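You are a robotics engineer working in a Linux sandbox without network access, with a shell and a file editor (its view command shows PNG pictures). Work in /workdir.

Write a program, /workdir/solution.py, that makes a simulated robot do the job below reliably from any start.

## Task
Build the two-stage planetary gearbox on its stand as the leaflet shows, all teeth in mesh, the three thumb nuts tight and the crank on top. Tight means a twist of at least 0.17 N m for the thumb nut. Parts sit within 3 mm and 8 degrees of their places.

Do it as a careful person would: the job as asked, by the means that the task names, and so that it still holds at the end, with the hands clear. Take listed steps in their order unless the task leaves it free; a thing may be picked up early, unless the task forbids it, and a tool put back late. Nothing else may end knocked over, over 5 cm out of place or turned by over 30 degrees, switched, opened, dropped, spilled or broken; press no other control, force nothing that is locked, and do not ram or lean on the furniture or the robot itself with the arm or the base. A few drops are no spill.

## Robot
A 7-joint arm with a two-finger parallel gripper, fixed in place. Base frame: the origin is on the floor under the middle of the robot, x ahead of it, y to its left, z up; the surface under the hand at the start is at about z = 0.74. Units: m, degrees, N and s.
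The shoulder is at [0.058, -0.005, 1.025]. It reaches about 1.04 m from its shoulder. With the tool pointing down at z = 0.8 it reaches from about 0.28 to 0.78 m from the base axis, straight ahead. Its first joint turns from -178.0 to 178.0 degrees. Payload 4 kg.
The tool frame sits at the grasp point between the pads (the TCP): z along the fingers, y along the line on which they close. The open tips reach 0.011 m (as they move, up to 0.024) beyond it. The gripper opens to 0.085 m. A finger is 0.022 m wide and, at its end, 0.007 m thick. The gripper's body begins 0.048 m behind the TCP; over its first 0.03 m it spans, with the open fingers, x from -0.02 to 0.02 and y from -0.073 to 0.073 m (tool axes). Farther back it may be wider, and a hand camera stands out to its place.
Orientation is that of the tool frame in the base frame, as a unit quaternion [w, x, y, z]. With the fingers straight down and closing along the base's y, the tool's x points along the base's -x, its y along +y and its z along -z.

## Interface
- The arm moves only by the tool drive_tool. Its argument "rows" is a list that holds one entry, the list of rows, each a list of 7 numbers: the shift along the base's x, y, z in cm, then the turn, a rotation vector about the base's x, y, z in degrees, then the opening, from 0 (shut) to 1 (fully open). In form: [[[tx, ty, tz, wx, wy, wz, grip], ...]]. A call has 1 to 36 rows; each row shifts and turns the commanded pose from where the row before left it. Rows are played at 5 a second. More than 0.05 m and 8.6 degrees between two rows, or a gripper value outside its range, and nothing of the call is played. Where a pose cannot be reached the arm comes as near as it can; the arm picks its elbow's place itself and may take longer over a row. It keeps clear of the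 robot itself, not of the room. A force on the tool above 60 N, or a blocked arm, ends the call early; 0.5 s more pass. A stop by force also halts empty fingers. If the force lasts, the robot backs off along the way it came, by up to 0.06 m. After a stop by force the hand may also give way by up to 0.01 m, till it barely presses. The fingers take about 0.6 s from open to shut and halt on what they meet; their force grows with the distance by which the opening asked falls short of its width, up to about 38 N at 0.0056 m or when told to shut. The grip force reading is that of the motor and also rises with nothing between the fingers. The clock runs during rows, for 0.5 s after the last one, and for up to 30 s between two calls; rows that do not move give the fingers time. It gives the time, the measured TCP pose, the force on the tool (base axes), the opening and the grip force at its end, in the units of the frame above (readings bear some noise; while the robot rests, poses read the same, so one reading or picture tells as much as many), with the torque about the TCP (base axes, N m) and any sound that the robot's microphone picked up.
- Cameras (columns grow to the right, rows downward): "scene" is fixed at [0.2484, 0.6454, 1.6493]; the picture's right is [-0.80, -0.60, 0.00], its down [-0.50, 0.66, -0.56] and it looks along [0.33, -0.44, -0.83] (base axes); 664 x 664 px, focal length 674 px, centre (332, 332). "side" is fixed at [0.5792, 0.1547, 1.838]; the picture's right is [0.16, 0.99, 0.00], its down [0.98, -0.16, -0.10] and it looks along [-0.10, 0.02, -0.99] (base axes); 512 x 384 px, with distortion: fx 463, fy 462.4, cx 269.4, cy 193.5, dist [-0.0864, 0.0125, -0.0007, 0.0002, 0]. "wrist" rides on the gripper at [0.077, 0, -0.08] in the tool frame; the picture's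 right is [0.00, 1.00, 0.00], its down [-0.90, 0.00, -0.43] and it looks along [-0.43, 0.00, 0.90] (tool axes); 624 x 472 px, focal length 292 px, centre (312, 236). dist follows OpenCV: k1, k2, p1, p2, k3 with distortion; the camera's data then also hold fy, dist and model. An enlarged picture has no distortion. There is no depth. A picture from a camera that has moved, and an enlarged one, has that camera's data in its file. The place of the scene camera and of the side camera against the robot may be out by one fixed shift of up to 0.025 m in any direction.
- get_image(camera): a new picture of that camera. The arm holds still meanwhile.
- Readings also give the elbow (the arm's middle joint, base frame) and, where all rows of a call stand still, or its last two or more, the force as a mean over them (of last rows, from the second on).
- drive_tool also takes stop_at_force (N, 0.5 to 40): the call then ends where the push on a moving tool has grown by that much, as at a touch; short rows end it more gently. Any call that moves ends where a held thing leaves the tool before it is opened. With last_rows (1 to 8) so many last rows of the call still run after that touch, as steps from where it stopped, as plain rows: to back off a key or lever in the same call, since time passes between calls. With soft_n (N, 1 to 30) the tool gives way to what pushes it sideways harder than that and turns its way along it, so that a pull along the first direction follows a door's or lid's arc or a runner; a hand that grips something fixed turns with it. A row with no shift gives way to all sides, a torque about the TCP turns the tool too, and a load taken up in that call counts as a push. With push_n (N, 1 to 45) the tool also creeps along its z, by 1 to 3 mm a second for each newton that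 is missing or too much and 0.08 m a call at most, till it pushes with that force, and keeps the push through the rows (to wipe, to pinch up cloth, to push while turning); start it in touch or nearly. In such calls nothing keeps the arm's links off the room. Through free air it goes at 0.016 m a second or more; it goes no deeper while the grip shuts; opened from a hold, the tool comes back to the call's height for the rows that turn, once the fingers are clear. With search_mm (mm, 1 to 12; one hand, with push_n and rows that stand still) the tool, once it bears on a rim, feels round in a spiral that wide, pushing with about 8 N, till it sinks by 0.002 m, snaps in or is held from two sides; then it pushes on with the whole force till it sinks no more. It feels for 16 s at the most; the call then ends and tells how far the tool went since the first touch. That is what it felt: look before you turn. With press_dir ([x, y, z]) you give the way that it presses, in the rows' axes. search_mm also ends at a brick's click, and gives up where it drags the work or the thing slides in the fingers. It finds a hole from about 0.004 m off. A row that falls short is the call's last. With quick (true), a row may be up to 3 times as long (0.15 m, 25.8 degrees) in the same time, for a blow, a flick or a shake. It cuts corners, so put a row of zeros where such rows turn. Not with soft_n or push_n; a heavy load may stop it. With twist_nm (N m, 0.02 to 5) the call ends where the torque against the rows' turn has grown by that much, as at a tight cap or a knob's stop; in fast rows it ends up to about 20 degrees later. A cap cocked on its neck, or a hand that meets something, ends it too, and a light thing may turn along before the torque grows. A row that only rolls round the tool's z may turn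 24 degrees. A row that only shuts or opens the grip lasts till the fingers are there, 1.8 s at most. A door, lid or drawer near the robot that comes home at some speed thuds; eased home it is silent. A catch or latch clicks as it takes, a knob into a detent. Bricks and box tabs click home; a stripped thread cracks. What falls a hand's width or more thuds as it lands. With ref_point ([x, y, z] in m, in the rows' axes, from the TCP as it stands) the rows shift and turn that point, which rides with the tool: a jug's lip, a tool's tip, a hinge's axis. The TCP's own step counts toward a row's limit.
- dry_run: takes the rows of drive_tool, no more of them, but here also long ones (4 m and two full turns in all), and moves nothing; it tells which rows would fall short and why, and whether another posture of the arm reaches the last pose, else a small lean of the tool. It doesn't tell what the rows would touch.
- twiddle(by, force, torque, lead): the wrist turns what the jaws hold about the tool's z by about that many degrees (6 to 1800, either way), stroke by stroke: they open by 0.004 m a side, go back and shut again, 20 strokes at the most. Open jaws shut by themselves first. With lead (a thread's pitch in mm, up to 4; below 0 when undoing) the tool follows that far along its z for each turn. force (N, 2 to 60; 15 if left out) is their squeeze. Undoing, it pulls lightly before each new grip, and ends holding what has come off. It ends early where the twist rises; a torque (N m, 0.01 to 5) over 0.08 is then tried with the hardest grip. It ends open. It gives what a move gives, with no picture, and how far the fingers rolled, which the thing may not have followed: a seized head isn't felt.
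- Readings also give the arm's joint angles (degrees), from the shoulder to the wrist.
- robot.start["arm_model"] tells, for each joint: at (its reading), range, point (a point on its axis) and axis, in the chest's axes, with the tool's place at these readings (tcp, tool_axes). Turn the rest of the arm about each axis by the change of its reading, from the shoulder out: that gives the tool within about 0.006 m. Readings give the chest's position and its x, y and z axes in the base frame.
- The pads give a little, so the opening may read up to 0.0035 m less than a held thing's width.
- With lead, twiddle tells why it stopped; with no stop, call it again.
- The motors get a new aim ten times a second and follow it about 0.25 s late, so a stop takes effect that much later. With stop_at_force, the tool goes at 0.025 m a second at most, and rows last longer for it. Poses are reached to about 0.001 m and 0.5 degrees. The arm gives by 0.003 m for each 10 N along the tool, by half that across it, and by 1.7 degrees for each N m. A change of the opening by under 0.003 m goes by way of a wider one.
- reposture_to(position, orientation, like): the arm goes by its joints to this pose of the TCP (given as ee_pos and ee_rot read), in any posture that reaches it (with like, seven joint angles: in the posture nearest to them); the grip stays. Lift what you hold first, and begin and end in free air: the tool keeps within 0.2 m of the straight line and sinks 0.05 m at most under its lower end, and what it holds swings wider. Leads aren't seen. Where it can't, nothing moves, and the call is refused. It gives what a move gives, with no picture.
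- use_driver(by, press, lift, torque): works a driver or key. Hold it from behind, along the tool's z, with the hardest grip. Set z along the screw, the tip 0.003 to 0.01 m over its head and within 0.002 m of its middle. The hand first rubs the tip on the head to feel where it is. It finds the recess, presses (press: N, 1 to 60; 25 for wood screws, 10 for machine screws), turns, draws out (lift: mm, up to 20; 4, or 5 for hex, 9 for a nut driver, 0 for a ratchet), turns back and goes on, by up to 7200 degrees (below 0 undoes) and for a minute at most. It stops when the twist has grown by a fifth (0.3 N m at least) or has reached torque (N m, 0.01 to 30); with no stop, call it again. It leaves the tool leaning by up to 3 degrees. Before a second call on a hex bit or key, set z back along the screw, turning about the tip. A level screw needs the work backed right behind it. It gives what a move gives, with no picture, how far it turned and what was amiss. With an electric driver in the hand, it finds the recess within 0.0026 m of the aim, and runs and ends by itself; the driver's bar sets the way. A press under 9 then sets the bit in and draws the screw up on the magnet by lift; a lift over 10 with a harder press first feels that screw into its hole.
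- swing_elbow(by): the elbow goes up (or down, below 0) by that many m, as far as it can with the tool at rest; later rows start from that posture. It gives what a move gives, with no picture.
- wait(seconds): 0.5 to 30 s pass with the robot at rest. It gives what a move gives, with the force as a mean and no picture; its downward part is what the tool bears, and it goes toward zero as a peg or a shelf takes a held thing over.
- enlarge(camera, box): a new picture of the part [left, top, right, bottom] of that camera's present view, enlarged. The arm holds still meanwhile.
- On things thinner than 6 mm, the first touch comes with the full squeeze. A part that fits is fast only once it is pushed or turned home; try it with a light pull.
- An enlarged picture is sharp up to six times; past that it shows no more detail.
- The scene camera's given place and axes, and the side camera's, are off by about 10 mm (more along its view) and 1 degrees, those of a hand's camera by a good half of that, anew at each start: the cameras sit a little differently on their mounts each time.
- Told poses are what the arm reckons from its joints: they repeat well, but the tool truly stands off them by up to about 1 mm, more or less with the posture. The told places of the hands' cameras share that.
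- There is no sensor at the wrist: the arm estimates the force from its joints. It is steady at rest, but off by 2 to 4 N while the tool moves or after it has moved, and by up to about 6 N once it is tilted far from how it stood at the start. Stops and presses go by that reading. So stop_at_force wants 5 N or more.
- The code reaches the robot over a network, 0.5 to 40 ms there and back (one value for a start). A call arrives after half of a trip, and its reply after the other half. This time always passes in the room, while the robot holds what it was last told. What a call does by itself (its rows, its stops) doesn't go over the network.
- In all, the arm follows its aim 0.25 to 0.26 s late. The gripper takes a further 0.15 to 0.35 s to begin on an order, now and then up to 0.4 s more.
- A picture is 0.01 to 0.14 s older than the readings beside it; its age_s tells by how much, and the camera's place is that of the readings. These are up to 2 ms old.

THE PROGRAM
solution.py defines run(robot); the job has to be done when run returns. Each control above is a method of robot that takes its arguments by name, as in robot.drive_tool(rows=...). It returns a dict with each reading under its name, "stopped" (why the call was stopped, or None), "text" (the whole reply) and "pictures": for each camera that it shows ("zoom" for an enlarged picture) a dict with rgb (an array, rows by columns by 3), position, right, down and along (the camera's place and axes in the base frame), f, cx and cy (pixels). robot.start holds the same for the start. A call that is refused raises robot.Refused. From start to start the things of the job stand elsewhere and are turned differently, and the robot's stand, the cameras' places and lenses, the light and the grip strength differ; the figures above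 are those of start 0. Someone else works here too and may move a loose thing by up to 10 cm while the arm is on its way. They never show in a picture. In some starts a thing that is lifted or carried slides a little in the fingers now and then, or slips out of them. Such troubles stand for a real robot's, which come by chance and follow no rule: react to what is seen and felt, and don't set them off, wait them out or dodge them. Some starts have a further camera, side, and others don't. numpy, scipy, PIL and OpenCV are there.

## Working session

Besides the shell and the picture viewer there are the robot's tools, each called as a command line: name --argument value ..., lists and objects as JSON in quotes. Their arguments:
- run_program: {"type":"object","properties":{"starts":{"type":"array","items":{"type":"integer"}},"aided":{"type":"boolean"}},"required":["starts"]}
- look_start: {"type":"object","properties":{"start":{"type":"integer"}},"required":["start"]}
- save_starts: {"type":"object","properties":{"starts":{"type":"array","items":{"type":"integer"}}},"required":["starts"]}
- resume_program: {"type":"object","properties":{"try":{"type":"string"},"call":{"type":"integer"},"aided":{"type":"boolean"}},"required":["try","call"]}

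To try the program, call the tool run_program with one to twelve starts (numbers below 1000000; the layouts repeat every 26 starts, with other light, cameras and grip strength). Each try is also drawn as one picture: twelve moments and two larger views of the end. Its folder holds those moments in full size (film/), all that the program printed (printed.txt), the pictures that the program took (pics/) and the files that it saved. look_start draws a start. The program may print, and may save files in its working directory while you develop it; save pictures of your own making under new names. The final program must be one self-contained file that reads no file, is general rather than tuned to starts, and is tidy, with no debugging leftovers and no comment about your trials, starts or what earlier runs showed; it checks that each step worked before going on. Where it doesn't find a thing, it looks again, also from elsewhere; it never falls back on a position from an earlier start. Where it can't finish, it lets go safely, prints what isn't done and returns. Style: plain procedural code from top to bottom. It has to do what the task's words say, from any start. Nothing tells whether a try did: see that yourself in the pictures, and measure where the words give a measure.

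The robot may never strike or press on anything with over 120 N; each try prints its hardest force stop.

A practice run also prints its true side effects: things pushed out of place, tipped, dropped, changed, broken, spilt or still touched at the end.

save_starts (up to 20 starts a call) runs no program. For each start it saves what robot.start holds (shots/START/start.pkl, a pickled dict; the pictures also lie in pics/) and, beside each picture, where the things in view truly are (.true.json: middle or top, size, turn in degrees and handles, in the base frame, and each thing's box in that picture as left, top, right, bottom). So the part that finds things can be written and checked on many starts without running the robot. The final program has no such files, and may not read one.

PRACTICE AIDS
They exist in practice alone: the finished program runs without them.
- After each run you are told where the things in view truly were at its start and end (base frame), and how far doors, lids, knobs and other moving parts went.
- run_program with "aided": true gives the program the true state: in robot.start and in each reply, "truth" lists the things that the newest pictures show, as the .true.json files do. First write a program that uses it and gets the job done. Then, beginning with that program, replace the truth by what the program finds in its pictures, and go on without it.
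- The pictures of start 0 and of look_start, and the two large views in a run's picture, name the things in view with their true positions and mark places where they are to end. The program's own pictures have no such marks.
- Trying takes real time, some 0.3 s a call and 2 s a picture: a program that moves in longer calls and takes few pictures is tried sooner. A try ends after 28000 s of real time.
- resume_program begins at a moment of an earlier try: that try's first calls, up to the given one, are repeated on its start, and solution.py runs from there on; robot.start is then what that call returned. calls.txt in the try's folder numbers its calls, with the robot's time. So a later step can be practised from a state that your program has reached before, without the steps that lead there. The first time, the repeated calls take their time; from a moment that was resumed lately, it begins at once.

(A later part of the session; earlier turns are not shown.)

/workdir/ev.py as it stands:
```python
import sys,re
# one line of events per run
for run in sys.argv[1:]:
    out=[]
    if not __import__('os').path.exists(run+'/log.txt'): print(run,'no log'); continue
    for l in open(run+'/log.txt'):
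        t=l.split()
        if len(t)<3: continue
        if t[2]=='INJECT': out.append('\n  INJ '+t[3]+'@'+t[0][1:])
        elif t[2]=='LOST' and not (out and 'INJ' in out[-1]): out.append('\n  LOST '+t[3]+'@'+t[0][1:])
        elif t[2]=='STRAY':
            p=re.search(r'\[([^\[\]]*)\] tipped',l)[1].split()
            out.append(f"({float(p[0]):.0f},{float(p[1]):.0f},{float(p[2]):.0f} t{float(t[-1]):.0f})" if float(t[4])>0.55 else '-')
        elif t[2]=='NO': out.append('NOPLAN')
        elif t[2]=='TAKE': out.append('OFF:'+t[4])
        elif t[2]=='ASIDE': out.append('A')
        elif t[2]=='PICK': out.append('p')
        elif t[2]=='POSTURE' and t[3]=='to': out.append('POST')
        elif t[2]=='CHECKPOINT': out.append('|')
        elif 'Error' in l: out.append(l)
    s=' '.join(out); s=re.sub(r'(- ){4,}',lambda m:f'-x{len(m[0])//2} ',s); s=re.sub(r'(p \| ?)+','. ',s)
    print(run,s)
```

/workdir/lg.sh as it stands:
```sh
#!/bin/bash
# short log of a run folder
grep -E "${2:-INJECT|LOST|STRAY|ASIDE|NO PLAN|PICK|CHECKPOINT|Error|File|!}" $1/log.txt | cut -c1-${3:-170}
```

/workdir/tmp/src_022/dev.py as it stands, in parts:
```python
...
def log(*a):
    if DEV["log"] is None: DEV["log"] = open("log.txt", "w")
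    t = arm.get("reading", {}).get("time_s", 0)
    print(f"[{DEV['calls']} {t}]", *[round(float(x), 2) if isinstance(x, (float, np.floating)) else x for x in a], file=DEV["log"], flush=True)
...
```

run_program --starts '[156,293,342,365,214,341,292,344,236,296,194,243]'

```text
start 156: the program ran to its end; ended at 1283 s after 487 calls; force stops 0; side effects: none; picture: runs/027_start156/film.png
truly, at the start (base frame, m): planet gear middle [0.752, 0.423, 0.75], turned 27.0 degrees; planet gear middle [0.648, 0.568, 0.75], turned -42.0 degrees; planet gear middle [0.715, 0.522, 0.75], turned -15.0 degrees; planet carrier middle [0.41, 0.347, 0.752], turned -123.0 degrees; sun gear middle [0.583, 0.486, 0.755], turned 174.0 degrees; ring gear middle [0.602, 0.372, 0.745], turned -99.0 degrees; planet gear middle [0.677, -0.183, 0.75], turned 79.0 degrees; planet gear middle [0.521, -0.264, 0.75], turned 128.0 degrees; planet gear middle [0.712, -0.111, 0.75], turned 61.0 degrees; planet carrier middle [0.449, -0.048, 0.752], turned 11.0 degrees; sun gear middle [0.38, -0.152, 0.755], turned 46.0 degrees; ring gear middle [0.588, -0.044, 0.745], turned -87.0 degrees; spacer middle [0.485, 0.291, 0.75], turned 9.0 degrees; spacer middle [0.492, 0.377, 0.75], turned 100.0 degrees; spacer middle [0.594, 0.057, 0.75], turned 35.0 degrees; crank middle [0.446, 0.513, 0.757], turned -155.0 degrees
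truly, at the end (base frame, m): planet gear middle [0.58, 0.144, 0.811], turned -43.0 degrees; planet gear middle [0.58, 0.196, 0.811], turned -15.0 degrees; planet gear middle [0.536, 0.17, 0.811], turned -46.0 degrees; planet carrier middle [0.558, 0.17, 0.805], turned -90.0 degrees; sun gear middle [0.565, 0.17, 0.816], turned 150.0 degrees; ring gear middle [0.56, 0.161, 0.806], turned 150.0 degrees; planet gear middle [0.581, 0.144, 0.781], turned 45.0 degrees; planet gear middle [0.58, 0.197, 0.781], turned -107.0 degrees; planet gear middle [0.536, 0.17, 0.781], turned 134.0 degrees; planet carrier middle [0.569, 0.164, 0.775], turned 32.0 degrees; sun gear middle [0.565, 0.17, 0.786], turned 31.0 degrees; ring gear middle [0.576, 0.17, 0.776], turned -90.0 degrees; spacer middle [0.531, 0.111, 0.791], turned 134.0 degrees; spacer middle [0.531, 0.229, 0.791], turned 14.0 degrees; spacer middle [0.633, 0.17, 0.791], turned -39.0 degrees; crank middle [0.565, 0.167, 0.839], turned -89.0 degrees
The gearbox is built.

start 293: the program ran to its end; ended at 1628 s after 614 calls; force stops 0; side effects: none; picture: runs/027_start293/film.png
truly, at the start (base frame, m): planet gear middle [0.55, 0.579, 0.75], turned -81.0 degrees; planet gear middle [0.691, 0.587, 0.75], turned 78.0 degrees; planet gear middle [0.792, 0.576, 0.75], turned 134.0 degrees; planet carrier middle [0.511, 0.409, 0.752], turned 2.0 degrees; sun gear middle [0.424, 0.606, 0.755], turned -100.0 degrees; ring gear middle [0.64, 0.451, 0.745], turned 10.0 degrees; planet gear middle [0.461, 0.011, 0.75], turned -108.0 degrees; planet gear middle [0.65, -0.04, 0.75], turned -5.0 degrees; planet gear middle [0.749, 0.022, 0.75], turned 152.0 degrees; planet carrier middle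 [0.662, -0.125, 0.752], turned 18.0 degrees; sun gear middle [0.498, -0.076, 0.755], turned -69.0 degrees; ring gear middle [0.604, 0.084, 0.745], turned -101.0 degrees; spacer middle [0.433, 0.429, 0.75], turned -153.0 degrees; spacer middle [0.424, 0.486, 0.75], turned 55.0 degrees; spacer middle [0.454, 0.154, 0.75], turned 12.0 degrees; crank middle [0.493, 0.501, 0.757], turned 116.0 degrees
truly, at the end (base frame, m): planet gear middle [0.633, 0.295, 0.811], turned -92.0 degrees; planet gear middle [0.586, 0.273, 0.811], turned 31.0 degrees; planet gear middle [0.629, 0.243, 0.811], turned 44.0 degrees; planet carrier middle [0.619, 0.263, 0.775], turned 28.0 degrees; sun gear middle [0.615, 0.27, 0.786], turned -152.0 degrees; ring gear middle [0.609, 0.279, 0.806], turned 30.0 degrees; planet gear middle [0.631, 0.296, 0.781], turned -44.0 degrees; planet gear middle [0.63, 0.244, 0.781], turned -76.0 degrees; planet gear middle [0.586, 0.271, 0.781], turned -136.0 degrees; planet carrier middle [0.619, 0.263, 0.805], turned 26.0 degrees; sun gear middle [0.615, 0.27, 0.816], turned -148.0 degrees; ring gear middle [0.626, 0.27, 0.776], turned -90.0 degrees; spacer middle [0.683, 0.27, 0.791], turned 148.0 degrees; spacer middle [0.581, 0.329, 0.791], turned 105.0 degrees; spacer middle [0.581, 0.211, 0.791], turned 67.0 degrees; crank middle [0.615, 0.267, 0.839], turned -90.0 degrees
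The gearbox is built.

start 342: the program ran to its end; ended at 1830 s after 634 calls; force stops 0; side effects: none; picture: runs/027_start342/film.png
truly, at the start (base frame, m): planet gear middle [0.403, 0.202, 0.75], turned 28.0 degrees; planet gear middle [0.759, 0.289, 0.75], turned 64.0 degrees; planet gear middle [0.56, 0.412, 0.75], turned 74.0 degrees; planet carrier middle [0.383, 0.294, 0.752], turned -155.0 degrees; sun gear middle [0.703, 0.418, 0.755], turned -61.0 degrees; ring gear middle [0.573, 0.29, 0.745], turned -87.0 degrees; planet gear middle [0.572, -0.277, 0.75], turned 99.0 degrees; planet gear middle [0.467, -0.35, 0.75], turned 24.0 degrees; planet gear middle [0.689, -0.289, 0.75], turned -30.0 degrees; planet carrier middle [0.413, -0.154, 0.752], turned -165.0 degrees; sun gear middle [0.487, -0.264, 0.755], turned -176.0 degrees; ring gear middle [0.567, -0.092, 0.745], turned 69.0 degrees; spacer middle [0.467, 0.328, 0.75], turned 51.0 degrees; spacer middle [0.436, -0.08, 0.75], turned 125.0 degrees; spacer middle [0.516, 0.183, 0.75], turned 118.0 degrees; crank middle [0.411, 0.456, 0.757], turned -132.0 degrees
truly, at the end (base frame, m): planet gear middle [0.536, 0.07, 0.811], turned 15.0 degrees; planet gear middle [0.58, 0.044, 0.811], turned 45.0 degrees; planet gear middle [0.58, 0.096, 0.811], turned 103.0 degrees; planet carrier middle [0.569, 0.077, 0.805], turned 150.0 degrees; sun gear middle [0.565, 0.07, 0.816], turned -89.0 degrees; ring gear middle [0.575, 0.07, 0.776], turned -90.0 degrees; planet gear middle [0.58, 0.044, 0.781], turned 45.0 degrees; planet gear middle [0.58, 0.096, 0.781], turned 137.0 degrees; planet gear middle [0.535, 0.071, 0.781], turned -14.0 degrees; planet carrier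 middle [0.558, 0.071, 0.775], turned -90.0 degrees; sun gear middle [0.565, 0.07, 0.786], turned -150.0 degrees; ring gear middle [0.56, 0.079, 0.806], turned 30.0 degrees; spacer middle [0.531, 0.129, 0.791], turned -49.0 degrees; spacer middle [0.531, 0.011, 0.791], turned -165.0 degrees; spacer middle [0.633, 0.07, 0.791], turned 20.0 degrees; crank middle [0.565, 0.067, 0.839], turned -89.0 degrees
The gearbox is built.

start 365: the program ran to its end; ended at 1266 s after 452 calls; force stops 0; side effects: none; picture: runs/027_start365/film.png
truly, at the start (base frame, m): planet gear middle [0.32, 0.751, 0.75], turned -22.0 degrees; planet gear middle [0.003, 0.558, 0.75], turned -158.0 degrees; planet gear middle [0.242, 0.729, 0.75], turned 78.0 degrees; planet carrier middle [0.16, 0.404, 0.752], turned -24.0 degrees; sun gear middle [0.095, 0.485, 0.755], turned 60.0 degrees; ring gear middle [0.28, 0.519, 0.745], turned -123.0 degrees; planet gear middle [0.744, 0.237, 0.75], turned 15.0 degrees; planet gear middle [0.653, 0.036, 0.75], turned 62.0 degrees; planet gear middle [0.657, 0.125, 0.75], turned -48.0 degrees; planet carrier middle [0.417, 0.135, 0.752], turned -118.0 degrees; sun gear middle [0.595, 0.013, 0.755], turned -152.0 degrees; ring gear middle [0.555, 0.255, 0.745], turned -145.0 degrees; spacer middle [0.25, 0.35, 0.75], turned -4.0 degrees; spacer middle [0.514, 0.144, 0.75], turned -41.0 degrees; spacer middle [0.458, 0.05, 0.75], turned 53.0 degrees; crank middle [0.12, 0.589, 0.757], turned -172.0 degrees
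truly, at the end (base frame, m): planet gear middle [0.399, 0.357, 0.811], turned -59.0 degrees; planet gear middle [0.414, 0.407, 0.781], turned -151.0 degrees; planet gear middle [0.413, 0.407, 0.811], turned 119.0 degrees; planet carrier middle [0.416, 0.373, 0.775], turned -46.0 degrees; sun gear middle [0.421, 0.378, 0.786], turned 14.0 degrees; ring gear middle [0.424, 0.368, 0.776], turned -165.0 degrees; planet gear middle [0.449, 0.371, 0.811], turned -30.0 degrees; planet gear middle [0.399, 0.357, 0.781], turned 91.0 degrees; planet gear middle [0.45, 0.37, 0.781], turned -60.0 degrees; planet carrier middle [0.415, 0.373, 0.805], turned -45.0 degrees; sun gear middle [0.421, 0.378, 0.816], turned -166.0 degrees; ring gear middle [0.424, 0.368, 0.806], turned -165.0 degrees; spacer middle [0.469, 0.426, 0.791], turned -38.0 degrees; spacer middle [0.438, 0.313, 0.791], turned 50.0 degrees; spacer middle [0.355, 0.396, 0.791], turned 15.0 degrees; crank middle [0.423, 0.376, 0.839], turned -46.0 degrees
The gearbox is built.

start 214: the program ran to its end; ended at 1192 s after 421 calls; force stops 0; side effects: none; picture: runs/027_start214/film.png
truly, at the start (base frame, m): planet gear middle [0.926, -0.04, 0.75], turned -123.0 degrees; planet gear middle [0.836, 0.052, 0.75], turned 38.0 degrees; planet gear middle [0.602, 0.113, 0.75], turned -129.0 degrees; planet carrier middle [0.547, 0.015, 0.752], turned 150.0 degrees; sun gear middle [0.742, 0.096, 0.755], turned 131.0 degrees; ring gear middle [0.711, -0.041, 0.745], turned -124.0 degrees; planet gear middle [0.224, -0.469, 0.75], turned -106.0 degrees; planet gear middle [0.173, -0.389, 0.75], turned 163.0 degrees; planet gear middle [0.333, -0.586, 0.75], turned -172.0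 degrees; planet carrier middle [0.246, -0.286, 0.752], turned -114.0 degrees; sun gear middle [0.415, -0.119, 0.755], turned -129.0 degrees; ring gear middle [0.398, -0.354, 0.745], turned 168.0 degrees; spacer middle [0.676, 0.203, 0.75], turned 29.0 degrees; spacer middle [0.63, 0.039, 0.75], turned -96.0 degrees; spacer middle [0.63, -0.15, 0.75], turned 52.0 degrees; crank middle [0.714, 0.154, 0.757], turned 62.0 degrees
truly, at the end (base frame, m): planet gear middle [0.512, -0.237, 0.811], turned 118.0 degrees; planet gear middle [0.548, -0.201, 0.811], turned 60.0 degrees; planet gear middle [0.498, -0.187, 0.811], turned 178.0 degrees; planet carrier middle [0.526, -0.206, 0.805], turned 105.0 degrees; sun gear middle [0.519, -0.209, 0.786], turned 46.0 degrees; ring gear middle [0.528, -0.216, 0.776], turned -135.0 degrees; planet gear middle [0.512, -0.237, 0.781], turned -150.0 degrees; planet gear middle [0.55, -0.201, 0.781], turned -91.0 degrees; planet gear middle [0.499, -0.188, 0.781], turned -62.0 degrees; planet carrier middle [0.518, -0.216, 0.775], turned -15.0 degrees; sun gear middle [0.519, -0.208, 0.816], turned -134.0 degrees; ring gear middle [0.527, -0.216, 0.806], turned -135.0 degrees; spacer middle [0.568, -0.257, 0.791], turned -17.0 degrees; spacer middle [0.538, -0.143, 0.791], turned 159.0 degrees; spacer middle [0.454, -0.226, 0.791], turned 2.0 degrees; crank middle [0.517, -0.21, 0.839], turned -134.0 degrees
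The gearbox is built.

start 341: the program ran to its end; ended at 1163 s after 414 calls; force stops 0; side effects: none; picture: runs/027_start341/film.png
truly, at the start (base frame, m): planet gear middle [0.738, 0.291, 0.75], turned -9.0 degrees; planet gear middle [0.606, 0.293, 0.75], turned 168.0 degrees; planet gear middle [0.675, 0.303, 0.75], turned -32.0 degrees; planet carrier middle [0.432, 0.116, 0.752], turned -107.0 degrees; sun gear middle [0.513, 0.361, 0.755], turned 93.0 degrees; ring gear middle [0.565, 0.149, 0.745], turned 88.0 degrees; planet gear middle [0.475, -0.371, 0.75], turned 26.0 degrees; planet gear middle [0.477, -0.449, 0.75], turned 138.0 degrees; planet gear middle [0.585, -0.399, 0.75], turned 121.0 degrees; planet carrier middle [0.402, -0.232, 0.752], turned -100.0 degrees; sun gear middle [0.677, -0.331, 0.755], turned 116.0 degrees; ring gear middle [0.545, -0.213, 0.745], turned -84.0 degrees; spacer middle [0.493, 0.26, 0.75], turned -67.0 degrees; spacer middle [0.662, 0.237, 0.75], turned -110.0 degrees; spacer middle [0.4, -0.003, 0.75], turned -153.0 degrees; crank middle [0.434, 0.313, 0.757], turned -53.0 degrees
truly, at the end (base frame, m): planet gear middle [0.535, -0.03, 0.811], turned -17.0 degrees; planet gear middle [0.58, -0.004, 0.811], turned 132.0 degrees; planet gear middle [0.58, -0.004, 0.781], turned 13.0 degrees; planet carrier middle [0.557, -0.03, 0.805], turned -89.0 degrees; sun gear middle [0.565, -0.03, 0.786], turned 31.0 degrees; ring gear middle [0.56, -0.021, 0.776], turned 30.0 degrees; planet gear middle [0.581, -0.056, 0.781], turned 45.0 degrees; planet gear middle [0.58, -0.055, 0.811], turned 134.0 degrees; planet gear middle [0.535, -0.03, 0.781], turned -136.0 degrees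; planet carrier middle [0.558, -0.03, 0.775], turned -89.0 degrees; sun gear middle [0.565, -0.03, 0.816], turned 151.0 degrees; ring gear middle [0.576, -0.03, 0.806], turned -90.0 degrees; spacer middle [0.531, 0.029, 0.791], turned -155.0 degrees; spacer middle [0.633, -0.03, 0.791], turned -132.0 degrees; spacer middle [0.531, -0.089, 0.791], turned -89.0 degrees; crank middle [0.565, -0.033, 0.839], turned -89.0 degrees
The gearbox is built.

start 292: the program ran to its end; ended at 1241 s after 446 calls; force stops 0; side effects: none; picture: runs/027_start292/film.png
truly, at the start (base frame, m): planet gear middle [0.926, -0.04, 0.75], turned -123.0 degrees; planet gear middle [0.836, 0.052, 0.75], turned 38.0 degrees; planet gear middle [0.602, 0.113, 0.75], turned -129.0 degrees; planet carrier middle [0.547, 0.015, 0.752], turned 150.0 degrees; sun gear middle [0.742, 0.096, 0.755], turned 131.0 degrees; ring gear middle [0.711, -0.041, 0.745], turned -124.0 degrees; planet gear middle [0.224, -0.469, 0.75], turned -106.0 degrees; planet gear middle [0.173, -0.389, 0.75], turned 163.0 degrees; planet gear middle [0.334, -0.586, 0.75], turned -172.0 degrees; planet carrier middle [0.246, -0.286, 0.752], turned -114.0 degrees; sun gear middle [0.415, -0.119, 0.755], turned -129.0 degrees; ring gear middle [0.398, -0.354, 0.745], turned 169.0 degrees; spacer middle [0.676, 0.204, 0.75], turned 29.0 degrees; spacer middle [0.63, 0.039, 0.75], turned -96.0 degrees; spacer middle [0.63, -0.15, 0.75], turned 52.0 degrees; crank middle [0.714, 0.154, 0.757], turned 62.0 degrees
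truly, at the end (base frame, m): planet gear middle [0.499, -0.188, 0.811], turned -180.0 degrees; planet gear middle [0.549, -0.201, 0.811], turned 60.0 degrees; planet gear middle [0.549, -0.2, 0.781], turned -90.0 degrees; planet carrier middle [0.528, -0.207, 0.805], turned 105.0 degrees; sun gear middle [0.52, -0.208, 0.816], turned 105.0 degrees; ring gear middle [0.527, -0.216, 0.776], turned -135.0 degrees; planet gear middle [0.512, -0.237, 0.781], turned -149.0 degrees; planet gear middle [0.498, -0.187, 0.781], turned -121.0 degrees; planet gear middle [0.512, -0.237, 0.811], turned -179.0 degrees; planet carrier middle [0.518, -0.215, 0.775], turned -14.0 degrees; sun gear middle [0.52, -0.209, 0.786], turned -75.0 degrees; ring gear middle [0.528, -0.216, 0.806], turned -135.0 degrees; spacer middle [0.567, -0.256, 0.791], turned -29.0 degrees; spacer middle [0.538, -0.143, 0.791], turned -126.0 degrees; spacer middle [0.454, -0.226, 0.791], turned -27.0 degrees; crank middle [0.518, -0.211, 0.839], turned -135.0 degrees
The gearbox is built.

start 344: the program ran to its end; ended at 1316 s after 491 calls; force stops 0; side effects: none; picture: runs/027_start344/film.png
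truly, at the start (base frame, m): planet gear middle [0.926, -0.04, 0.75], turned -123.0 degrees; planet gear middle [0.836, 0.052, 0.75], turned 38.0 degrees; planet gear middle [0.602, 0.113, 0.75], turned -129.0 degrees; planet carrier middle [0.547, 0.015, 0.752], turned 150.0 degrees; sun gear middle [0.742, 0.096, 0.755], turned 131.0 degrees; ring gear middle [0.711, -0.041, 0.745], turned -124.0 degrees; planet gear middle [0.224, -0.469, 0.75], turned -106.0 degrees; planet gear middle [0.173, -0.389, 0.75], turned 163.0 degrees; planet gear middle [0.333, -0.586, 0.75], turned -172.0 degrees; planet carrier middle [0.246, -0.286, 0.752], turned -114.0 degrees; sun gear middle [0.415, -0.119, 0.755], turned -129.0 degrees; ring gear middle [0.398, -0.354, 0.745], turned 168.0 degrees; spacer middle [0.676, 0.203, 0.75], turned 29.0 degrees; spacer middle [0.63, 0.039, 0.75], turned -96.0 degrees; spacer middle [0.63, -0.15, 0.75], turned 52.0 degrees; crank middle [0.714, 0.154, 0.757], turned 62.0 degrees
truly, at the end (base frame, m): planet gear middle [0.512, -0.238, 0.811], turned 121.0 degrees; planet gear middle [0.548, -0.201, 0.811], turned 59.0 degrees; planet gear middle [0.499, -0.188, 0.811], turned 150.0 degrees; planet carrier middle [0.527, -0.207, 0.805], turned 105.0 degrees; sun gear middle [0.52, -0.209, 0.786], turned 106.0 degrees; ring gear middle [0.528, -0.216, 0.776], turned -135.0 degrees; planet gear middle [0.499, -0.188, 0.781], turned -32.0 degrees; planet gear middle [0.549, -0.2, 0.781], turned -91.0 degrees; planet gear middle [0.513, -0.237, 0.781], turned -151.0 degrees; planet carrier middle [0.518, -0.216, 0.775], turned -14.0 degrees; sun gear middle [0.52, -0.209, 0.816], turned -74.0 degrees; ring gear middle [0.527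, -0.217, 0.806], turned -135.0 degrees; spacer middle [0.537, -0.143, 0.791], turned -16.0 degrees; spacer middle [0.568, -0.257, 0.791], turned -144.0 degrees; spacer middle [0.454, -0.227, 0.791], turned -16.0 degrees; crank middle [0.518, -0.211, 0.839], turned -134.0 degrees
The gearbox is built.

start 236: the program ran to its end; ended at 1229 s after 452 calls; force stops 0; side effects: none; picture: runs/027_start236/film.png
truly, at the start (base frame, m): planet gear middle [0.629, 0.592, 0.75], turned -113.0 degrees; planet gear middle [0.481, 0.456, 0.75], turned -8.0 degrees; planet gear middle [0.724, 0.444, 0.75], turned -164.0 degrees; planet carrier middle [0.455, 0.372, 0.752], turned -143.0 degrees; sun gear middle [0.49, 0.195, 0.755], turned 15.0 degrees; ring gear middle [0.596, 0.366, 0.745], turned 86.0 degrees; planet gear middle [0.752, -0.134, 0.75], turned -125.0 degrees; planet gear middle [0.758, -0.212, 0.75], turned -80.0 degrees; planet gear middle [0.57, -0.303, 0.75], turned -71.0 degrees; planet carrier middle [0.473, -0.085, 0.752], turned 72.0 degrees; sun gear middle [0.529, -0.182, 0.755], turned 31.0 degrees; ring gear middle [0.632, -0.062, 0.745], turned -95.0 degrees; spacer middle [0.476, 0.012, 0.75], turned 1.0 degrees; spacer middle [0.42, 0.256, 0.75], turned 19.0 degrees; spacer middle [0.535, -0.071, 0.75], turned -169.0 degrees; crank middle [0.567, 0.499, 0.757], turned -29.0 degrees
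truly, at the end (base frame, m): planet gear middle [0.63, 0.195, 0.811], turned -75.0 degrees; planet gear middle [0.63, 0.196, 0.781], turned 15.0 degrees; planet gear middle [0.585, 0.17, 0.811], turned 166.0 degrees; planet carrier middle [0.619, 0.176, 0.805], turned 149.0 degrees; sun gear middle [0.615, 0.17, 0.786], turned -30.0 degrees; ring gear middle [0.61, 0.179, 0.776], turned 30.0 degrees; planet gear middle [0.586, 0.169, 0.781], turned -45.0 degrees; planet gear middle [0.629, 0.144, 0.811], turned -106.0 degrees; planet gear middle [0.631, 0.144, 0.781], turned -74.0 degrees; planet carrier middle [0.619, 0.176, 0.775], turned 151.0 degrees; sun gear middle [0.615, 0.17, 0.816], turned 89.0 degrees; ring gear middle [0.625, 0.169, 0.806], turned -90.0 degrees; spacer middle [0.582, 0.229, 0.791], turned 17.0 degrees; spacer middle [0.683, 0.17, 0.791], turned -16.0 degrees; spacer middle [0.581, 0.111, 0.791], turned -92.0 degrees; crank middle [0.615, 0.168, 0.839], turned -91.0 degrees
The gearbox is built.

start 296: the program ran to its end; ended at 1569 s after 550 calls; force stops 0; side effects: none; picture: runs/027_start296/film.png
truly, at the start (base frame, m): planet gear middle [0.466, 0.533, 0.75], turned -14.0 degrees; planet gear middle [0.49, 0.447, 0.75], turned -97.0 degrees; planet gear middle [0.361, 0.494, 0.75], turned 78.0 degrees; planet carrier middle [0.277, 0.182, 0.752], turned -112.0 degrees; sun gear middle [0.27, 0.319, 0.755], turned 163.0 degrees; ring gear middle [0.447, 0.319, 0.745], turned -45.0 degrees; planet gear middle [0.873, 0.049, 0.75], turned 172.0 degrees; planet gear middle [0.572, -0.092, 0.75], turned 39.0 degrees; planet gear middle [0.617, -0.056, 0.75], turned -121.0 degrees; planet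 carrier middle [0.821, -0.149, 0.752], turned -108.0 degrees; sun gear middle [0.84, -0.047, 0.755], turned -153.0 degrees; ring gear middle [0.744, 0.024, 0.745], turned -45.0 degrees; spacer middle [0.568, -0.013, 0.75], turned 81.0 degrees; spacer middle [0.363, 0.412, 0.75], turned 18.0 degrees; spacer middle [0.62, 0.062, 0.75], turned -144.0 degrees; crank middle [0.261, 0.451, 0.757], turned 70.0 degrees
truly, at the end (base frame, m): planet gear middle [0.542, 0.145, 0.811], turned -30.0 degrees; planet gear middle [0.555, 0.195, 0.811], turned -119.0 degrees; planet gear middle [0.554, 0.195, 0.781], turned 119.0 degrees; planet carrier middle [0.56, 0.173, 0.775], turned -165.0 degrees; sun gear middle [0.562, 0.166, 0.786], turned 135.0 degrees; ring gear middle [0.57, 0.174, 0.806], turned -45.0 degrees; planet gear middle [0.591, 0.159, 0.811], turned -179.0 degrees; planet gear middle [0.541, 0.145, 0.781], turned 149.0 degrees; planet gear middle [0.591, 0.159, 0.781], turned -148.0 degrees; planet carrier middle [0.557, 0.161, 0.805], turned -45.0 degrees; sun gear middle [0.562, 0.166, 0.816], turned -105.0 degrees; ring gear middle [0.57, 0.174, 0.776], turned -45.0 degrees; spacer middle [0.58, 0.101, 0.791], turned 34.0 degrees; spacer middle [0.497, 0.184, 0.791], turned 1.0 degrees; spacer middle [0.61, 0.214, 0.791], turned -53.0 degrees; crank middle [0.564, 0.163, 0.839], turned -45.0 degrees
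The gearbox is built.

start 194: the program ran to its end; ended at 1222 s after 437 calls; force stops 0; side effects: none; picture: runs/027_start194/film.png
truly, at the start (base frame, m): planet gear middle [0.293, 0.76, 0.75], turned -140.0 degrees; planet gear middle [0.122, 0.566, 0.75], turned -126.0 degrees; planet gear middle [0.332, 0.679, 0.75], turned 170.0 degrees; planet carrier middle [0.166, 0.443, 0.752], turned 48.0 degrees; sun gear middle [0.268, 0.287, 0.755], turned -45.0 degrees; ring gear middle [0.285, 0.504, 0.745], turned -135.0 degrees; planet gear middle [0.459, 0.177, 0.75], turned 22.0 degrees; planet gear middle [0.577, 0.061, 0.75], turned 33.0 degrees; planet gear middle [0.703, 0.223, 0.75], turned -129.0 degrees; planet carrier middle [0.389, 0.223, 0.752], turned 28.0 degrees; sun gear middle [0.704, 0.092, 0.755], turned 176.0 degrees; ring gear middle [0.576, 0.259, 0.745], turned -35.0 degrees; spacer middle [0.327, 0.286, 0.75], turned -16.0 degrees; spacer middle [0.312, 0.247, 0.75], turned 24.0 degrees; spacer middle [0.045, 0.513, 0.75], turned -81.0 degrees; crank middle [0.162, 0.651, 0.757], turned 58.0 degrees
truly, at the end (base frame, m): planet gear middle [0.413, 0.407, 0.811], turned -120.0 degrees; planet gear middle [0.414, 0.407, 0.781], turned -120.0 degrees; planet gear middle [0.449, 0.37, 0.811], turned 89.0 degrees; planet carrier middle [0.415, 0.373, 0.805], turned -45.0 degrees; sun gear middle [0.421, 0.378, 0.816], turned -45.0 degrees; ring gear middle [0.424, 0.368, 0.776], turned -165.0 degrees; planet gear middle [0.399, 0.357, 0.811], turned 31.0 degrees; planet gear middle [0.45, 0.371, 0.781], turned 30.0 degrees; planet gear middle [0.4, 0.358, 0.781], turned -60.0 degrees; planet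 carrier middle [0.416, 0.373, 0.775], turned -45.0 degrees; sun gear middle [0.421, 0.378, 0.786], turned -165.0 degrees; ring gear middle [0.411, 0.381, 0.806], turned 75.0 degrees; spacer middle [0.355, 0.395, 0.791], turned -133.0 degrees; spacer middle [0.438, 0.312, 0.791], turned 82.0 degrees; spacer middle [0.469, 0.426, 0.791], turned -64.0 degrees; crank middle [0.423, 0.375, 0.839], turned -45.0 degrees
The gearbox is built.

start 243: the program ran to its end; ended at 1251 s after 456 calls; force stops 0; side effects: none; picture: runs/027_start243/film.png
truly, at the start (base frame, m): planet gear middle [0.754, 0.436, 0.75], turned -79.0 degrees; planet gear middle [0.456, 0.321, 0.75], turned 153.0 degrees; planet gear middle [0.691, 0.384, 0.75], turned 122.0 degrees; planet carrier middle [0.518, 0.205, 0.752], turned 88.0 degrees; sun gear middle [0.447, 0.248, 0.755], turned 59.0 degrees; ring gear middle [0.638, 0.234, 0.745], turned -93.0 degrees; planet gear middle [0.59, -0.348, 0.75], turned -86.0 degrees; planet gear middle [0.468, -0.329, 0.75], turned 17.0 degrees; planet gear middle [0.679, -0.378, 0.75], turned 10.0 degrees; planet carrier middle [0.502, -0.152, 0.752], turned -13.0 degrees; sun gear middle [0.512, -0.241, 0.755], turned -12.0 degrees; ring gear middle [0.638, -0.194, 0.745], turned -87.0 degrees; spacer middle [0.463, -0.017, 0.75], turned 162.0 degrees; spacer middle [0.601, -0.095, 0.75], turned 70.0 degrees; spacer middle [0.511, -0.084, 0.75], turned 171.0 degrees; crank middle [0.512, 0.413, 0.757], turned 9.0 degrees
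truly, at the end (base frame, m): planet gear middle [0.585, 0.02, 0.811], turned -75.0 degrees; planet gear middle [0.631, 0.046, 0.781], turned 166.0 degrees; planet gear middle [0.63, 0.046, 0.811], turned 135.0 degrees; planet carrier middle [0.618, 0.013, 0.805], turned 29.0 degrees; sun gear middle [0.615, 0.02, 0.816], turned 29.0 degrees; ring gear middle [0.625, 0.02, 0.806], turned -90.0 degrees; planet gear middle [0.586, 0.02, 0.781], turned 15.0 degrees; planet gear middle [0.63, -0.007, 0.781], turned -14.0 degrees; planet gear middle [0.629, -0.006, 0.811], turned -45.0 degrees; planet carrier middle [0.619, 0.013, 0.775], turned 29.0 degrees; sun gear middle [0.615, 0.02, 0.786], turned -31.0 degrees; ring gear middle [0.626, 0.02, 0.776], turned -90.0 degrees; spacer middle [0.581, -0.039, 0.791], turned -139.0 degrees; spacer middle [0.683, 0.02, 0.791], turned 157.0 degrees; spacer middle [0.581, 0.079, 0.791], turned 94.0 degrees; crank middle [0.616, 0.017, 0.839], turned -90.0 degrees
The gearbox is built.
```

```bash
cd /workdir; python3 ev.py runs/027_*; for r in 293 342; do echo $r; ./lg.sh runs/027_start$r "turned|!|GONE|CAUGHT|UNSEAT|survey" 170 | grep -v -E "twiddle|nut turned|stop_at_force|twist_nm" | head -60 | cut -c1-110; done
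```

```text
runs/027_start156 | . p A . p A . p A . p A . p A . 
runs/027_start194 | . p A . p A . p A . 
runs/027_start214 | . p A . p A . 
runs/027_start236 | . p A . p A . p A . p 
  LOST nut@393 (-142,-47,-23 t0) . 
runs/027_start243 | . p A . p A . p A . 
runs/027_start292 | . p (-62,-233,-23 t0) . p A . p A . p A . 
runs/027_start293 POST | p A p (118,-399,-22 t0) p A . p A . p A . p A . p - (-1,0,48 t2) . 
runs/027_start296 | . p 
  LOST planet@77 (-119,-194,-23 t1) . p A . p A . p A . p A . p 
  LOST crank@480 - - (-36,178,-10 t91) p A (-32,196,-22 t0) . 
runs/027_start341 | . p A . p A . 
runs/027_start342 | p (-49,112,-23 t0) p (-49,112,-23 t0) p (-49,112,-23 t0) p (-49,112,-23 t0) p (-49,113,-23 t0) . p (-49,113,-23 t0) p (-49,113,-22 t0) p (-49,113,-23 t0) p (-49,113,-23 t0) p (-49,112,-23 t1) p A . p A . p A . 
runs/027_start344 | . p A p 
  LOST ring@81 (-80,-252,-23 t0) . p 
  LOST planet@131 (-34,-293,-15 t26) . p (-121,57,-23 t0) . p A . p A . 
runs/027_start365 | . p (-77,165,-23 t0) . p A . p A . p A . p . 
293
[1 0.0]    ! drive_tool {} out of reach, approached as far as the arm can: row 12 (row 12: joint 1 at its end 
[39 76.8] survey {'carrier': 2, 'ring': 2, 'planet': 6, 'sun': 2, 'spacer': 3, 'nut': 3, 'crank': 1}
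[39 76.8] CHECKPOINT survey real 158 cpu 25
[110 209.6]    turned -0.04
[128 238.3]    turned -0.09
[144 262.5]    turned -1.56
[161 288.6]    turned 0.86
[178 315.8]    turned 0.57
[192 341.4]    turned -0.06
[208 365.8]    turned 1.02
[222 388.5]    turned 0.83
[238 413.4]    turned 1.19
[252 437.8]    turned -0.13
[270 465.5]    turned -0.05
[302 511.7]    turned 0.24
[333 557.1]    turned 1.94
[364 606.0]    turned -5.92
[396 668.8] CAUGHT sun fell short
[436 761.8]    turned 1.74
[613 1621.0]    turned 0.36
342
[15 25.1]    ! swing_elbow {'by': 0.3} out of reach, approached as far as the arm can: row 1 [0.5232, 0.1421, 
[37 72.8] survey {'carrier': 2, 'ring': 2, 'planet': 6, 'sun': 2, 'spacer': 3, 'nut': 3, 'crank': 1}
[37 72.8] CHECKPOINT survey real 154 cpu 27
[128 273.1]    turned 0.18
[144 299.7]    turned -0.06
[159 323.6]    turned -0.28
[176 350.1]    turned 1.45
[194 380.2]    turned 2.41
[211 410.9]    turned -0.07
[227 437.7]    turned -0.91
[243 464.2]    turned -3.87
[348 700.5]    turned -0.22
[365 726.9]    turned -0.22
[383 752.6]    turned -0.14
[398 774.9]    turned 0.37
[413 797.7]    turned -2.56
[445 846.1]    turned -0.26
[473 891.1]    turned 1.14
[633 1823.0]    turned 1.2
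```

```bash
cd /workdir; sed -n 1,400p runs/027_start342/log.txt | grep -v -E "option|travel|fit spot|fit cal|sightings" | sed -n 6,22p | cut -c1-170; echo; grep -n "" runs/027_start293/log.txt | awk -F'[][ ]' '$2>=340 && $2<=437' | grep -v -E "option|travel|fit spot|sightings|fit base|stand off|  free|  moved" | cut -d: -f2- | cut -c1-175; head -3 runs/027_start293/log.txt | cut -c1-330
```

```text
[21 39.3]   fit leaflet leaflet 1.0 [681.44  12.69 737.57] yaw -0.5 lean [0.05 0.62]
[37 72.8] survey {'carrier': 2, 'ring': 2, 'planet': 6, 'sun': 2, 'spacer': 3, 'nut': 3, 'crank': 1}
[37 72.8] CHECKPOINT survey real 154 cpu 27
[37 72.8] PICK spacer [-49.44 112.46 -22.9 ] tipped 0 hand [0. 0.] width 15 room 1.12 cost 46.98
[39 78.4]   fit close spacer 0.89 [515.29 181.04 739.63] yaw -0.05 lean [0.01 0.  ]
[39 78.4]    moved [ 0.22 -0.2   0.06]
[41 80.1]    ! drive_tool {'stop_at_force': 8} stopped in row 6: the force on the tool changed by as much as was asked; the commanded pose now lies on the row's line, as 
[52 104.6] STRAY spacer 0.79 [-49.11 112.47 -22.75] tipped 0.04
[52 104.6] PICK spacer [-49.11 112.47 -22.9 ] tipped 0 hand [0. 0.] width 15 room 0.99 cost 53.95
[54 115.2]   fit close spacer 0.74 [515.42 181.47 739.62] yaw -2.4 lean [ 0.   -0.01]
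[54 115.2]    moved [0.02 0.22 0.05]
[56 116.8]    ! drive_tool {'stop_at_force': 8} stopped in row 6: the force on the tool changed by as much as was asked; the commanded pose now lies on the row's line, as
[67 141.1] STRAY spacer 0.81 [-49.22 112.49 -22.71] tipped 0.13
[67 141.1] PICK spacer [-49.22 112.49 -22.9 ] tipped 0 hand [0. 0.] width 15 room 0.5 cost 112.97
[69 146.5]   fit close spacer 0.88 [515.45 181.11 739.66] yaw -1.52 lean [ 0.01 -0.  ]
[69 146.5]    moved [ 0.16 -0.15  0.09]
[71 148.1]    ! drive_tool {'stop_at_force': 8} stopped in row 6: the force on the tool changed by as much as was asked; the commanded pose now lies on the row's line, as

[341 570.8] ASIDE [-45.  165.  -22.9] hand [  0. -52.]
[343 574.3]   fit held planet 0.91 [-22.04  -0.05 -29.94] yaw -0.93 lean [ 0.46 51.53]
[343 574.3]    in hand [-0.53 -0.05 -0.01] [-0.33 -0.31 -0.84]
[347 581.5] PICK planet [-45.18 164.77 -22.9 ] tipped 0 hand [0. 0.] width 15 room 34.68 cost 2.76
[349 584.1]   fit close planet 0.9 [568.71 434.98 739.75] yaw -21.4 lean [ 0. -0.]
[351 587.4]    at grip [-0.06  0.42  0.18] [-0.    0.    0.09]
[352 588.9]    gripped 14.3 [0.4, 1.2, 0.6]
[353 590.8] PLACE planet room 2.81 roll -83.07 heading -59.91
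[358 597.7]   fit held planet 0.91 [  0.09  -0.66 -36.78] yaw -14.6 lean [-0.15 -0.11]
[358 597.7]    in hand [ 0.04 -0.66  0.07] [-0.15 -0.1   0.5 ]
[358 597.7]   fit follow carrier 0.92 [611.65 268.91 792.44] yaw 65.16 lean [-0.07 -0.05]
[359 600.0]    above [-0.11  0.11 19.08] [-0.12 -0.05  0.23] phase -10.19 [0.7, 1.3, 1.2]
[361 603.0]    down [0.39 0.31 0.18] [-0.06  0.04 -0.25] [0.7, 0.9, 1.2] [-0.15, -0.11, -0.23]
[364 606.0]   fit built planet 0.84 [629.78 244.3  800.67] yaw -80.85 lean [-0.04 -0.02]
[364 606.0] SEATED planet 0.84 [0.97 0.05 0.95] lean 0.04
[364 606.0]   fit follow carrier 0.46 [612.27 270.38 792.45] yaw 60.9 lean [ 0.01 -0.  ]
[364 606.0]   fit follow carrier 0.49 [612.69 269.39 792.42] yaw 57.3 lean [-0.11 -0.07]
[364 606.0]    turned -5.92
[364 606.0] CHECKPOINT planet real 1098 cpu 92
[364 606.0] PICK sun [-117.81 -346.31  -22.9 ] tipped 0 hand [0. 0.] width 14 room 52.15 cost 3.13
[366 609.9]   fit close sun 0.95 [496.22 -75.53 739.76] yaw 20.67 lean [0.   0.01]
[368 613.1]    at grip [-0.14 -0.56  0.46] [0.17 0.14 0.08]
[369 614.9]    gripped 14.0 [0.7, -0.3, 1.5]
[370 616.8] PLACE sun room 6.88 roll 34.03 heading 60.08
[372 622.2]   fit held sun 0.88 [ -0.     1.38 -47.42] yaw 119.72 lean [-0.12 -0.09]
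[372 622.2]    in hand [-0.27  1.38  0.01] [-0.28  0.06 -0.2 ]
[372 622.2]   fit follow carrier 0.56 [612.79 268.05 792.44] yaw 60.17 lean [-0.09 -0.02]
[372 622.2]   fit follow carrier 0.66 [613.7  269.69 792.42] yaw 58.85 lean [-0.14 -0.05]
[373 625.2]    above [-0.7  -0.05 35.02] [ 0.1   0.19 -0.07] phase 20.38 [-0.3, 0.8, 0.3]
[375 626.7]    ! drive_tool {'stop_at_force': 12} stopped in row 11: the force on the tool changed by as much as was asked; the commanded pose now lies on the row's line, as f
[375 629.6]    down [ 0.1  -0.45  9.92] [ 0.1   0.19 -0.07] [0.2, -0.1, 1.2] [-0.05, -0.07, -0.22]
[377 631.3]   fit held sun 0.88 [  0.51   1.49 -47.4 ] yaw 120.05 lean [0.19 0.25]
[377 631.3]    in hand [0.52 0.11 0.02] [0.31 0.34 0.33]
[377 631.3]   fit follow carrier 0.48 [613.01 267.69 792.45] yaw 62.23 lean [-0.1  -0.01]
[377 631.3]   fit follow carrier 0.46 [612.62 268.82 792.45] yaw 55.34 lean [-0.15  0.03]
[378 634.2]    above [-0.19 -0.35 35.46] [-0.02 -0.36  0.26] phase 20.38 [1.0, 0.2, 1.1]
[380 635.7]    ! drive_tool {'stop_at_force': 12} stopped in row 11: the force on the tool changed by as much as was asked; the commanded pose now lies on the row's line, as f
[380 638.5]    down [-0.09  0.15  9.06] [-0.08 -0.11  0.03] [0.3, -0.1, 0.9] [-0.11, 0.16, -0.14]
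[382 640.4]   fit held sun 0.81 [ -0.3    1.75 -47.41] yaw 119.99 lean [0.2  0.69]
[382 640.4]    in hand [-0.81  0.26 -0.01] [ 0.01  0.44 -0.05]
[382 640.4]   fit follow carrier 0.49 [612.92 267.69 792.45] yaw 61.29 lean [-0.15 -0.03]
[382 640.4]   fit follow carrier 0.42 [612.81 269.96 792.44] yaw 59.89 lean [-0.09 -0.02]
[383 643.4]    above [-0.54  0.56 35.46] [ 0.04  0.12 -0.11] phase 29.38 [1.1, -0.5, -0.2]
[385 645.1]    ! drive_tool {'stop_at_force': 12} stopped in row 11: the force on the tool changed by as much as was asked; the commanded pose now lies on the row's line, as f
[385 647.8]    down [-0.64 -0.14  9.66] [ 0.04  0.12 -0.11] [0.0, 0.9, 1.8] [-0.11, 0.05, -0.02]
[387 649.5]   fit held sun 0.88 [ -0.25   1.44 -47.41] yaw 119.93 lean [0.39 1.38]
[387 649.5]    in hand [ 0.04 -0.3   0.  ] [ 0.19  0.69 -0.06]
[387 649.5]   fit follow carrier 0.5 [612.97 268.08 792.45] yaw 61.79 lean [-0.12 -0.06]
[387 649.5]   fit follow carrier 0.55 [613.56 269.93 792.44] yaw 58.83 lean [-0.13 -0.02]
[388 652.6]    above [ 0.15 -0.19 35.13] [-0.01 -0.04  0.09] phase 11.38 [0.8, -0.1, 1.4]
[390 654.1]    ! drive_tool {'stop_at_force': 12} stopped in row 11: the force on the tool changed by as much as was asked; the commanded pose now lies on the row's line, as f
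[390 656.9]    down [ 0.65 -0.39 10.53] [-0.01 -0.04  0.09] [-0.3, -0.4, 1.6] [0.07, -0.11, -0.12]
[392 658.6]   fit held sun 0.88 [ -0.93   1.5  -47.39] yaw 120.01 lean [0.28 1.75]
[392 658.6]    in hand [-0.68  0.06  0.02] [-0.11  0.37  0.08]
[392 658.6]   fit follow carrier 0.46 [612.98 267.96 792.44] yaw 61.57 lean [-0.11 -0.07]
[392 658.6]   fit follow carrier 0.46 [612.9  267.69 792.45] yaw 59.26 lean [-0.11  0.05]
[393 662.1]    above [ 0.13  0.29 35.01] [-0.05 -0.05 -0.34] phase 35.38 [0.5, 1.4, 1.1]
[395 666.3]    down [0.93 0.19 8.31] [ 0.19 -0.12  0.15] [-1.2, 0.2, 11.7] [-0.38, 0.12, -0.17]
[396 668.8] CAUGHT sun fell short
[408 690.0] STRAY sun 0.54 [-0.07  0.28 47.61] tipped 2.86
[416 714.0] STRAY sun 0.71 [-0.56  0.38 47.9 ] tipped 2.25
[416 714.0] PICK sun [-0.56  0.38 47.9 ] tipped 2 hand [-1.  2.] width 14 room 10.11 cost 4.23
[418 729.0]   fit close sun 0.9 [613.41 270.1  810.52] yaw 35.61 lean [0.01 2.25]
[420 732.3]    at grip [0.22 0.1  0.05] [-0.12 -0.12  0.27]
[421 733.8]    gripped 14.0 [1.9, 0.1, 0.5]
[422 736.7] PLACE sun room 6.85 roll 34.33 heading 60.27
[424 740.2]   fit held sun 0.9 [  0.38   1.77 -47.01] yaw 59.73 lean [0.75 0.18]
[424 740.2]    in hand [0.73 1.77 0.02] [ 0.67  0.02 -0.01]
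[424 740.2]   fit follow carrier 0.49 [612.94 268.21 792.45] yaw 61.24 lean [-0.08 -0.07]
[424 740.2]   fit follow carrier 0.49 [612.94 268.21 792.45] yaw 61.24 lean [-0.08 -0.07]
[425 743.5]    above [ 0.08 -0.04 36.04] [ 0.14  0.18 -0.38] phase 20.38 [0.0, 0.4, 0.5]
[427 745.2]    ! drive_tool {'stop_at_force': 12} stopped in row 11: the force on the tool changed by as much as was asked; the commanded pose now lies on the row's line, as f
[427 747.9]    down [ 0.28 -0.54 10.34] [0.05 0.11 0.19] [-0.1, -0.3, 1.1] [-0.17, 0.08, -0.03]
[429 749.6]   fit held sun 0.9 [  0.77   1.77 -47.02] yaw 59.76 lean [0.85 0.29]
[429 749.6]    in hand [ 0.39 -0.01 -0.  ] [0.1  0.11 0.04]
[429 749.6]   fit follow carrier 0.5 [613.02 267.79 792.44] yaw 62.16 lean [-0.11 -0.04]
[429 749.6]   fit follow carrier 0.47 [612.8  268.95 792.44] yaw 56.28 lean [-0.12  0.04]
[430 752.6]    above [-0.34 -0.17 34.92] [-0.14 -0.01 -0.18] phase 20.38 [0.1, 0.0, 0.8]
[432 756.8]    down [0.06 0.33 0.82] [-0.14 -0.01 -0.18] [1.0, 0.1, 3.2] [-0.23, -0.04, 0.01]
[436 761.8]   fit built sun 0.88 [613.45 270.07 800.94] yaw 121.81 lean [-0.07  0.08]
[436 761.8] SEATED sun 0.88 [-0.33 -0.14  0.72] lean 0.11
[436 761.8]   fit follow sun 0.88 [613.45 270.07 800.94] yaw 121.81 lean [-0.09  0.09]
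[436 761.8]    turned 1.74
[436 761.8] CHECKPOINT sun real 1478 cpu 133
[436 761.8] PICK nut [-187.22   50.29  -22.9 ] tipped 0 hand [0. 0.] width 24.5 room 34.82 cost 1.15
[1 0.0]    ! drive_tool {} out of reach, approached as far as the arm can: row 12 (row 12: joint 1 at its end (1 is at the shoulder); short by 0.004 m and 1.0 degrees) [0.6105, 0.217, 1.0199] [0.1, -0.4, 0.4] 0.09
[2 4.0]   fit stand stand 0.92 [610.07 272.07 757.02] yaw -0.11 lean [-0.    0.14]
[4 9.3] POSTURE from [150.7, -36.8, 77.8, 82.1, 36.9, 103.6, 32.9] [ 399.9  168.4 1133.8]
```

```bash
cd /workdir; grep -E "PICK spacer|stopped in row|at grip|gripped" runs/027_start342/log.txt | head -26 | sed -E 's/stopped in row ([0-9]+).*tool got/row \1/' | cut -c1-150; awk '$1>=394 && $1<=397' runs/027_start293/trace.txt | cut -c1-150; python3 - <<'E'
import glob,re,collections,numpy as np
d=collections.defaultdict(list)
for f in glob.glob('runs/02[017]*/log.txt'):
    n=0; last=None
    for l in open(f):
        t=l.split()
        if len(t)<4: continue
        if t[2]=='CHECKPOINT': n = n+1 if t[3]=='planet' else 0
        if t[2]=='PLACE': last='before'
        if t[2]=='SEATED': last='after'
        if t[2:5]==['fit','follow','carrier']: d[(n,last)].append(float(t[5]))
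for k in sorted(d): print(k,len(d[k]),np.percentile(d[k],[0,5,25,50,95]).round(2))
E
```

```text
[37 72.8] PICK spacer [-49.44 112.46 -22.9 ] tipped 0 hand [0. 0.] width 15 room 1.12 cost 46.98
[41 80.1]    ! drive_tool {'stop_at_force': 8} row 6 [0.5159, 0.1854, 0.7829] [1.4, 0.9, 1.7] 0.03
[52 104.6] PICK spacer [-49.11 112.47 -22.9 ] tipped 0 hand [0. 0.] width 15 room 0.99 cost 53.95
[56 116.8]    ! drive_tool {'stop_at_force': 8} row 6 [0.5164, 0.1863, 0.7827] [0.9, 1.7, 0.6] 0.03
[67 141.1] PICK spacer [-49.22 112.49 -22.9 ] tipped 0 hand [0. 0.] width 15 room 0.5 cost 112.97
[71 148.1]    ! drive_tool {'stop_at_force': 8} row 6 [0.5167, 0.186, 0.7827] [-1.3, 1.2, 2.1] 0.02
[82 172.8] PICK spacer [-49.14 112.41 -22.9 ] tipped 0 hand [0. 0.] width 15 room 0.49 cost 125.24
[86 184.6]    ! drive_tool {'stop_at_force': 8} row 6 [0.5171, 0.1863, 0.7827] [-0.8, 0.9, 2.4] 0.02
[97 209.2] PICK spacer [-49.19 112.44 -22.9 ] tipped 0 hand [0. 0.] width 15 room 0.61 cost 175.4
[101 216.2]    ! drive_tool {'stop_at_force': 8} row 6 [0.5157, 0.1857, 0.7828] [-0.7, 1.4, 0.9] 0.02
[116 252.5]    at grip [-1.14  0.24  0.55] [-0.16 -0.33  0.09]
[117 254.0]    gripped 14.0 [1.1, -0.1, 0.4]
[132 279.2]    at grip [ 0.32  0.19 -0.02] [-0.02  0.25  0.21]
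[133 280.8]    gripped 14.8 [0.8, 0.9, 1.5]
[148 306.6]    at grip [0.27 0.03 0.33] [ 0.1   0.24 -0.01]
[149 308.1]    gripped 14.8 [0.7, 0.0, 0.2]
[163 330.4]    at grip [-0.16 -0.05 -0.25] [-0.22  0.06 -0.07]
[164 331.9]    gripped 14.8 [1.4, 0.1, 0.6]
[181 358.2]    at grip [ 0.18 -0.15 -0.27] [ 0.26  0.01 -0.16]
[182 359.7]    gripped 14.4 [1.3, -0.5, 0.7]
[200 391.0]    at grip [ 0.4  -0.07  0.44] [ 0.09 -0.14  0.13]
[201 392.5]    gripped 14.0 [2.0, 0.7, 0.7]
[211 410.9] PICK spacer [-128.78 -149.88  -22.9 ] tipped 0 hand [0. 0.] width 15 room 33.17 cost 0.26
[217 420.7]    at grip [ 0.2  -0.3  -0.35] [ 0.01  0.13 -0.19]
[218 422.2]    gripped 14.8 [1.0, -0.3, 0.6]
[227 437.7] PICK spacer [-97.56 257.72 -22.9 ] tipped 0 hand [0. 0.] width 15 room 35.39 cost 1.94
394 drive_tool 663.6 [0.6149, 0.2688, 0.875] [-0.009, 0.672, 0.741, 0.012] [1.3, 1.8, 1.5] [-0.3, 0.19, -0.03] 0.014 [16.3, 51.0, -19.6, 61.6, 14.7, 6
395 drive_tool 666.3 [0.6155, 0.2691, 0.856] [-0.01, 0.672, 0.741, 0.014] [-1.2, 0.2, 11.7] [-0.38, 0.12, -0.17] 0.014 [16.3, 52.2, -19.4, 62.8, 14.9,
396 drive_tool 668.8 [0.614, 0.2693, 0.8975] [-0.009, 0.672, 0.741, 0.012] [-0.9, 0.6, 0.9] [-0.16, -0.09, -0.29] 0.014 [16.4, 49.8, -19.8, 59.8, 14.3
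397 drive_tool 670.3 [0.6145, 0.2684, 0.8977] [-0.009, 0.672, 0.741, 0.013] [-0.4, 0.5, 0.8] [-0.15, 0.02, -0.29] 0.0199 [16.4, 49.7, -19.8, 59.8, 14.
(0, 'after') 140 [0.62 0.67 0.91 0.94 0.98]
(0, 'before') 69 [0.81 0.85 0.91 0.94 0.99]
(1, 'after') 69 [0.82 0.88 0.91 0.93 0.97]
(1, 'before') 72 [0.6  0.62 0.73 0.9  0.96]
(2, 'after') 70 [0.46 0.87 0.9  0.92 0.95]
(2, 'before') 70 [0.84 0.86 0.89 0.92 0.97]
(3, 'before') 82 [0.42 0.47 0.88 0.93 0.96]
```

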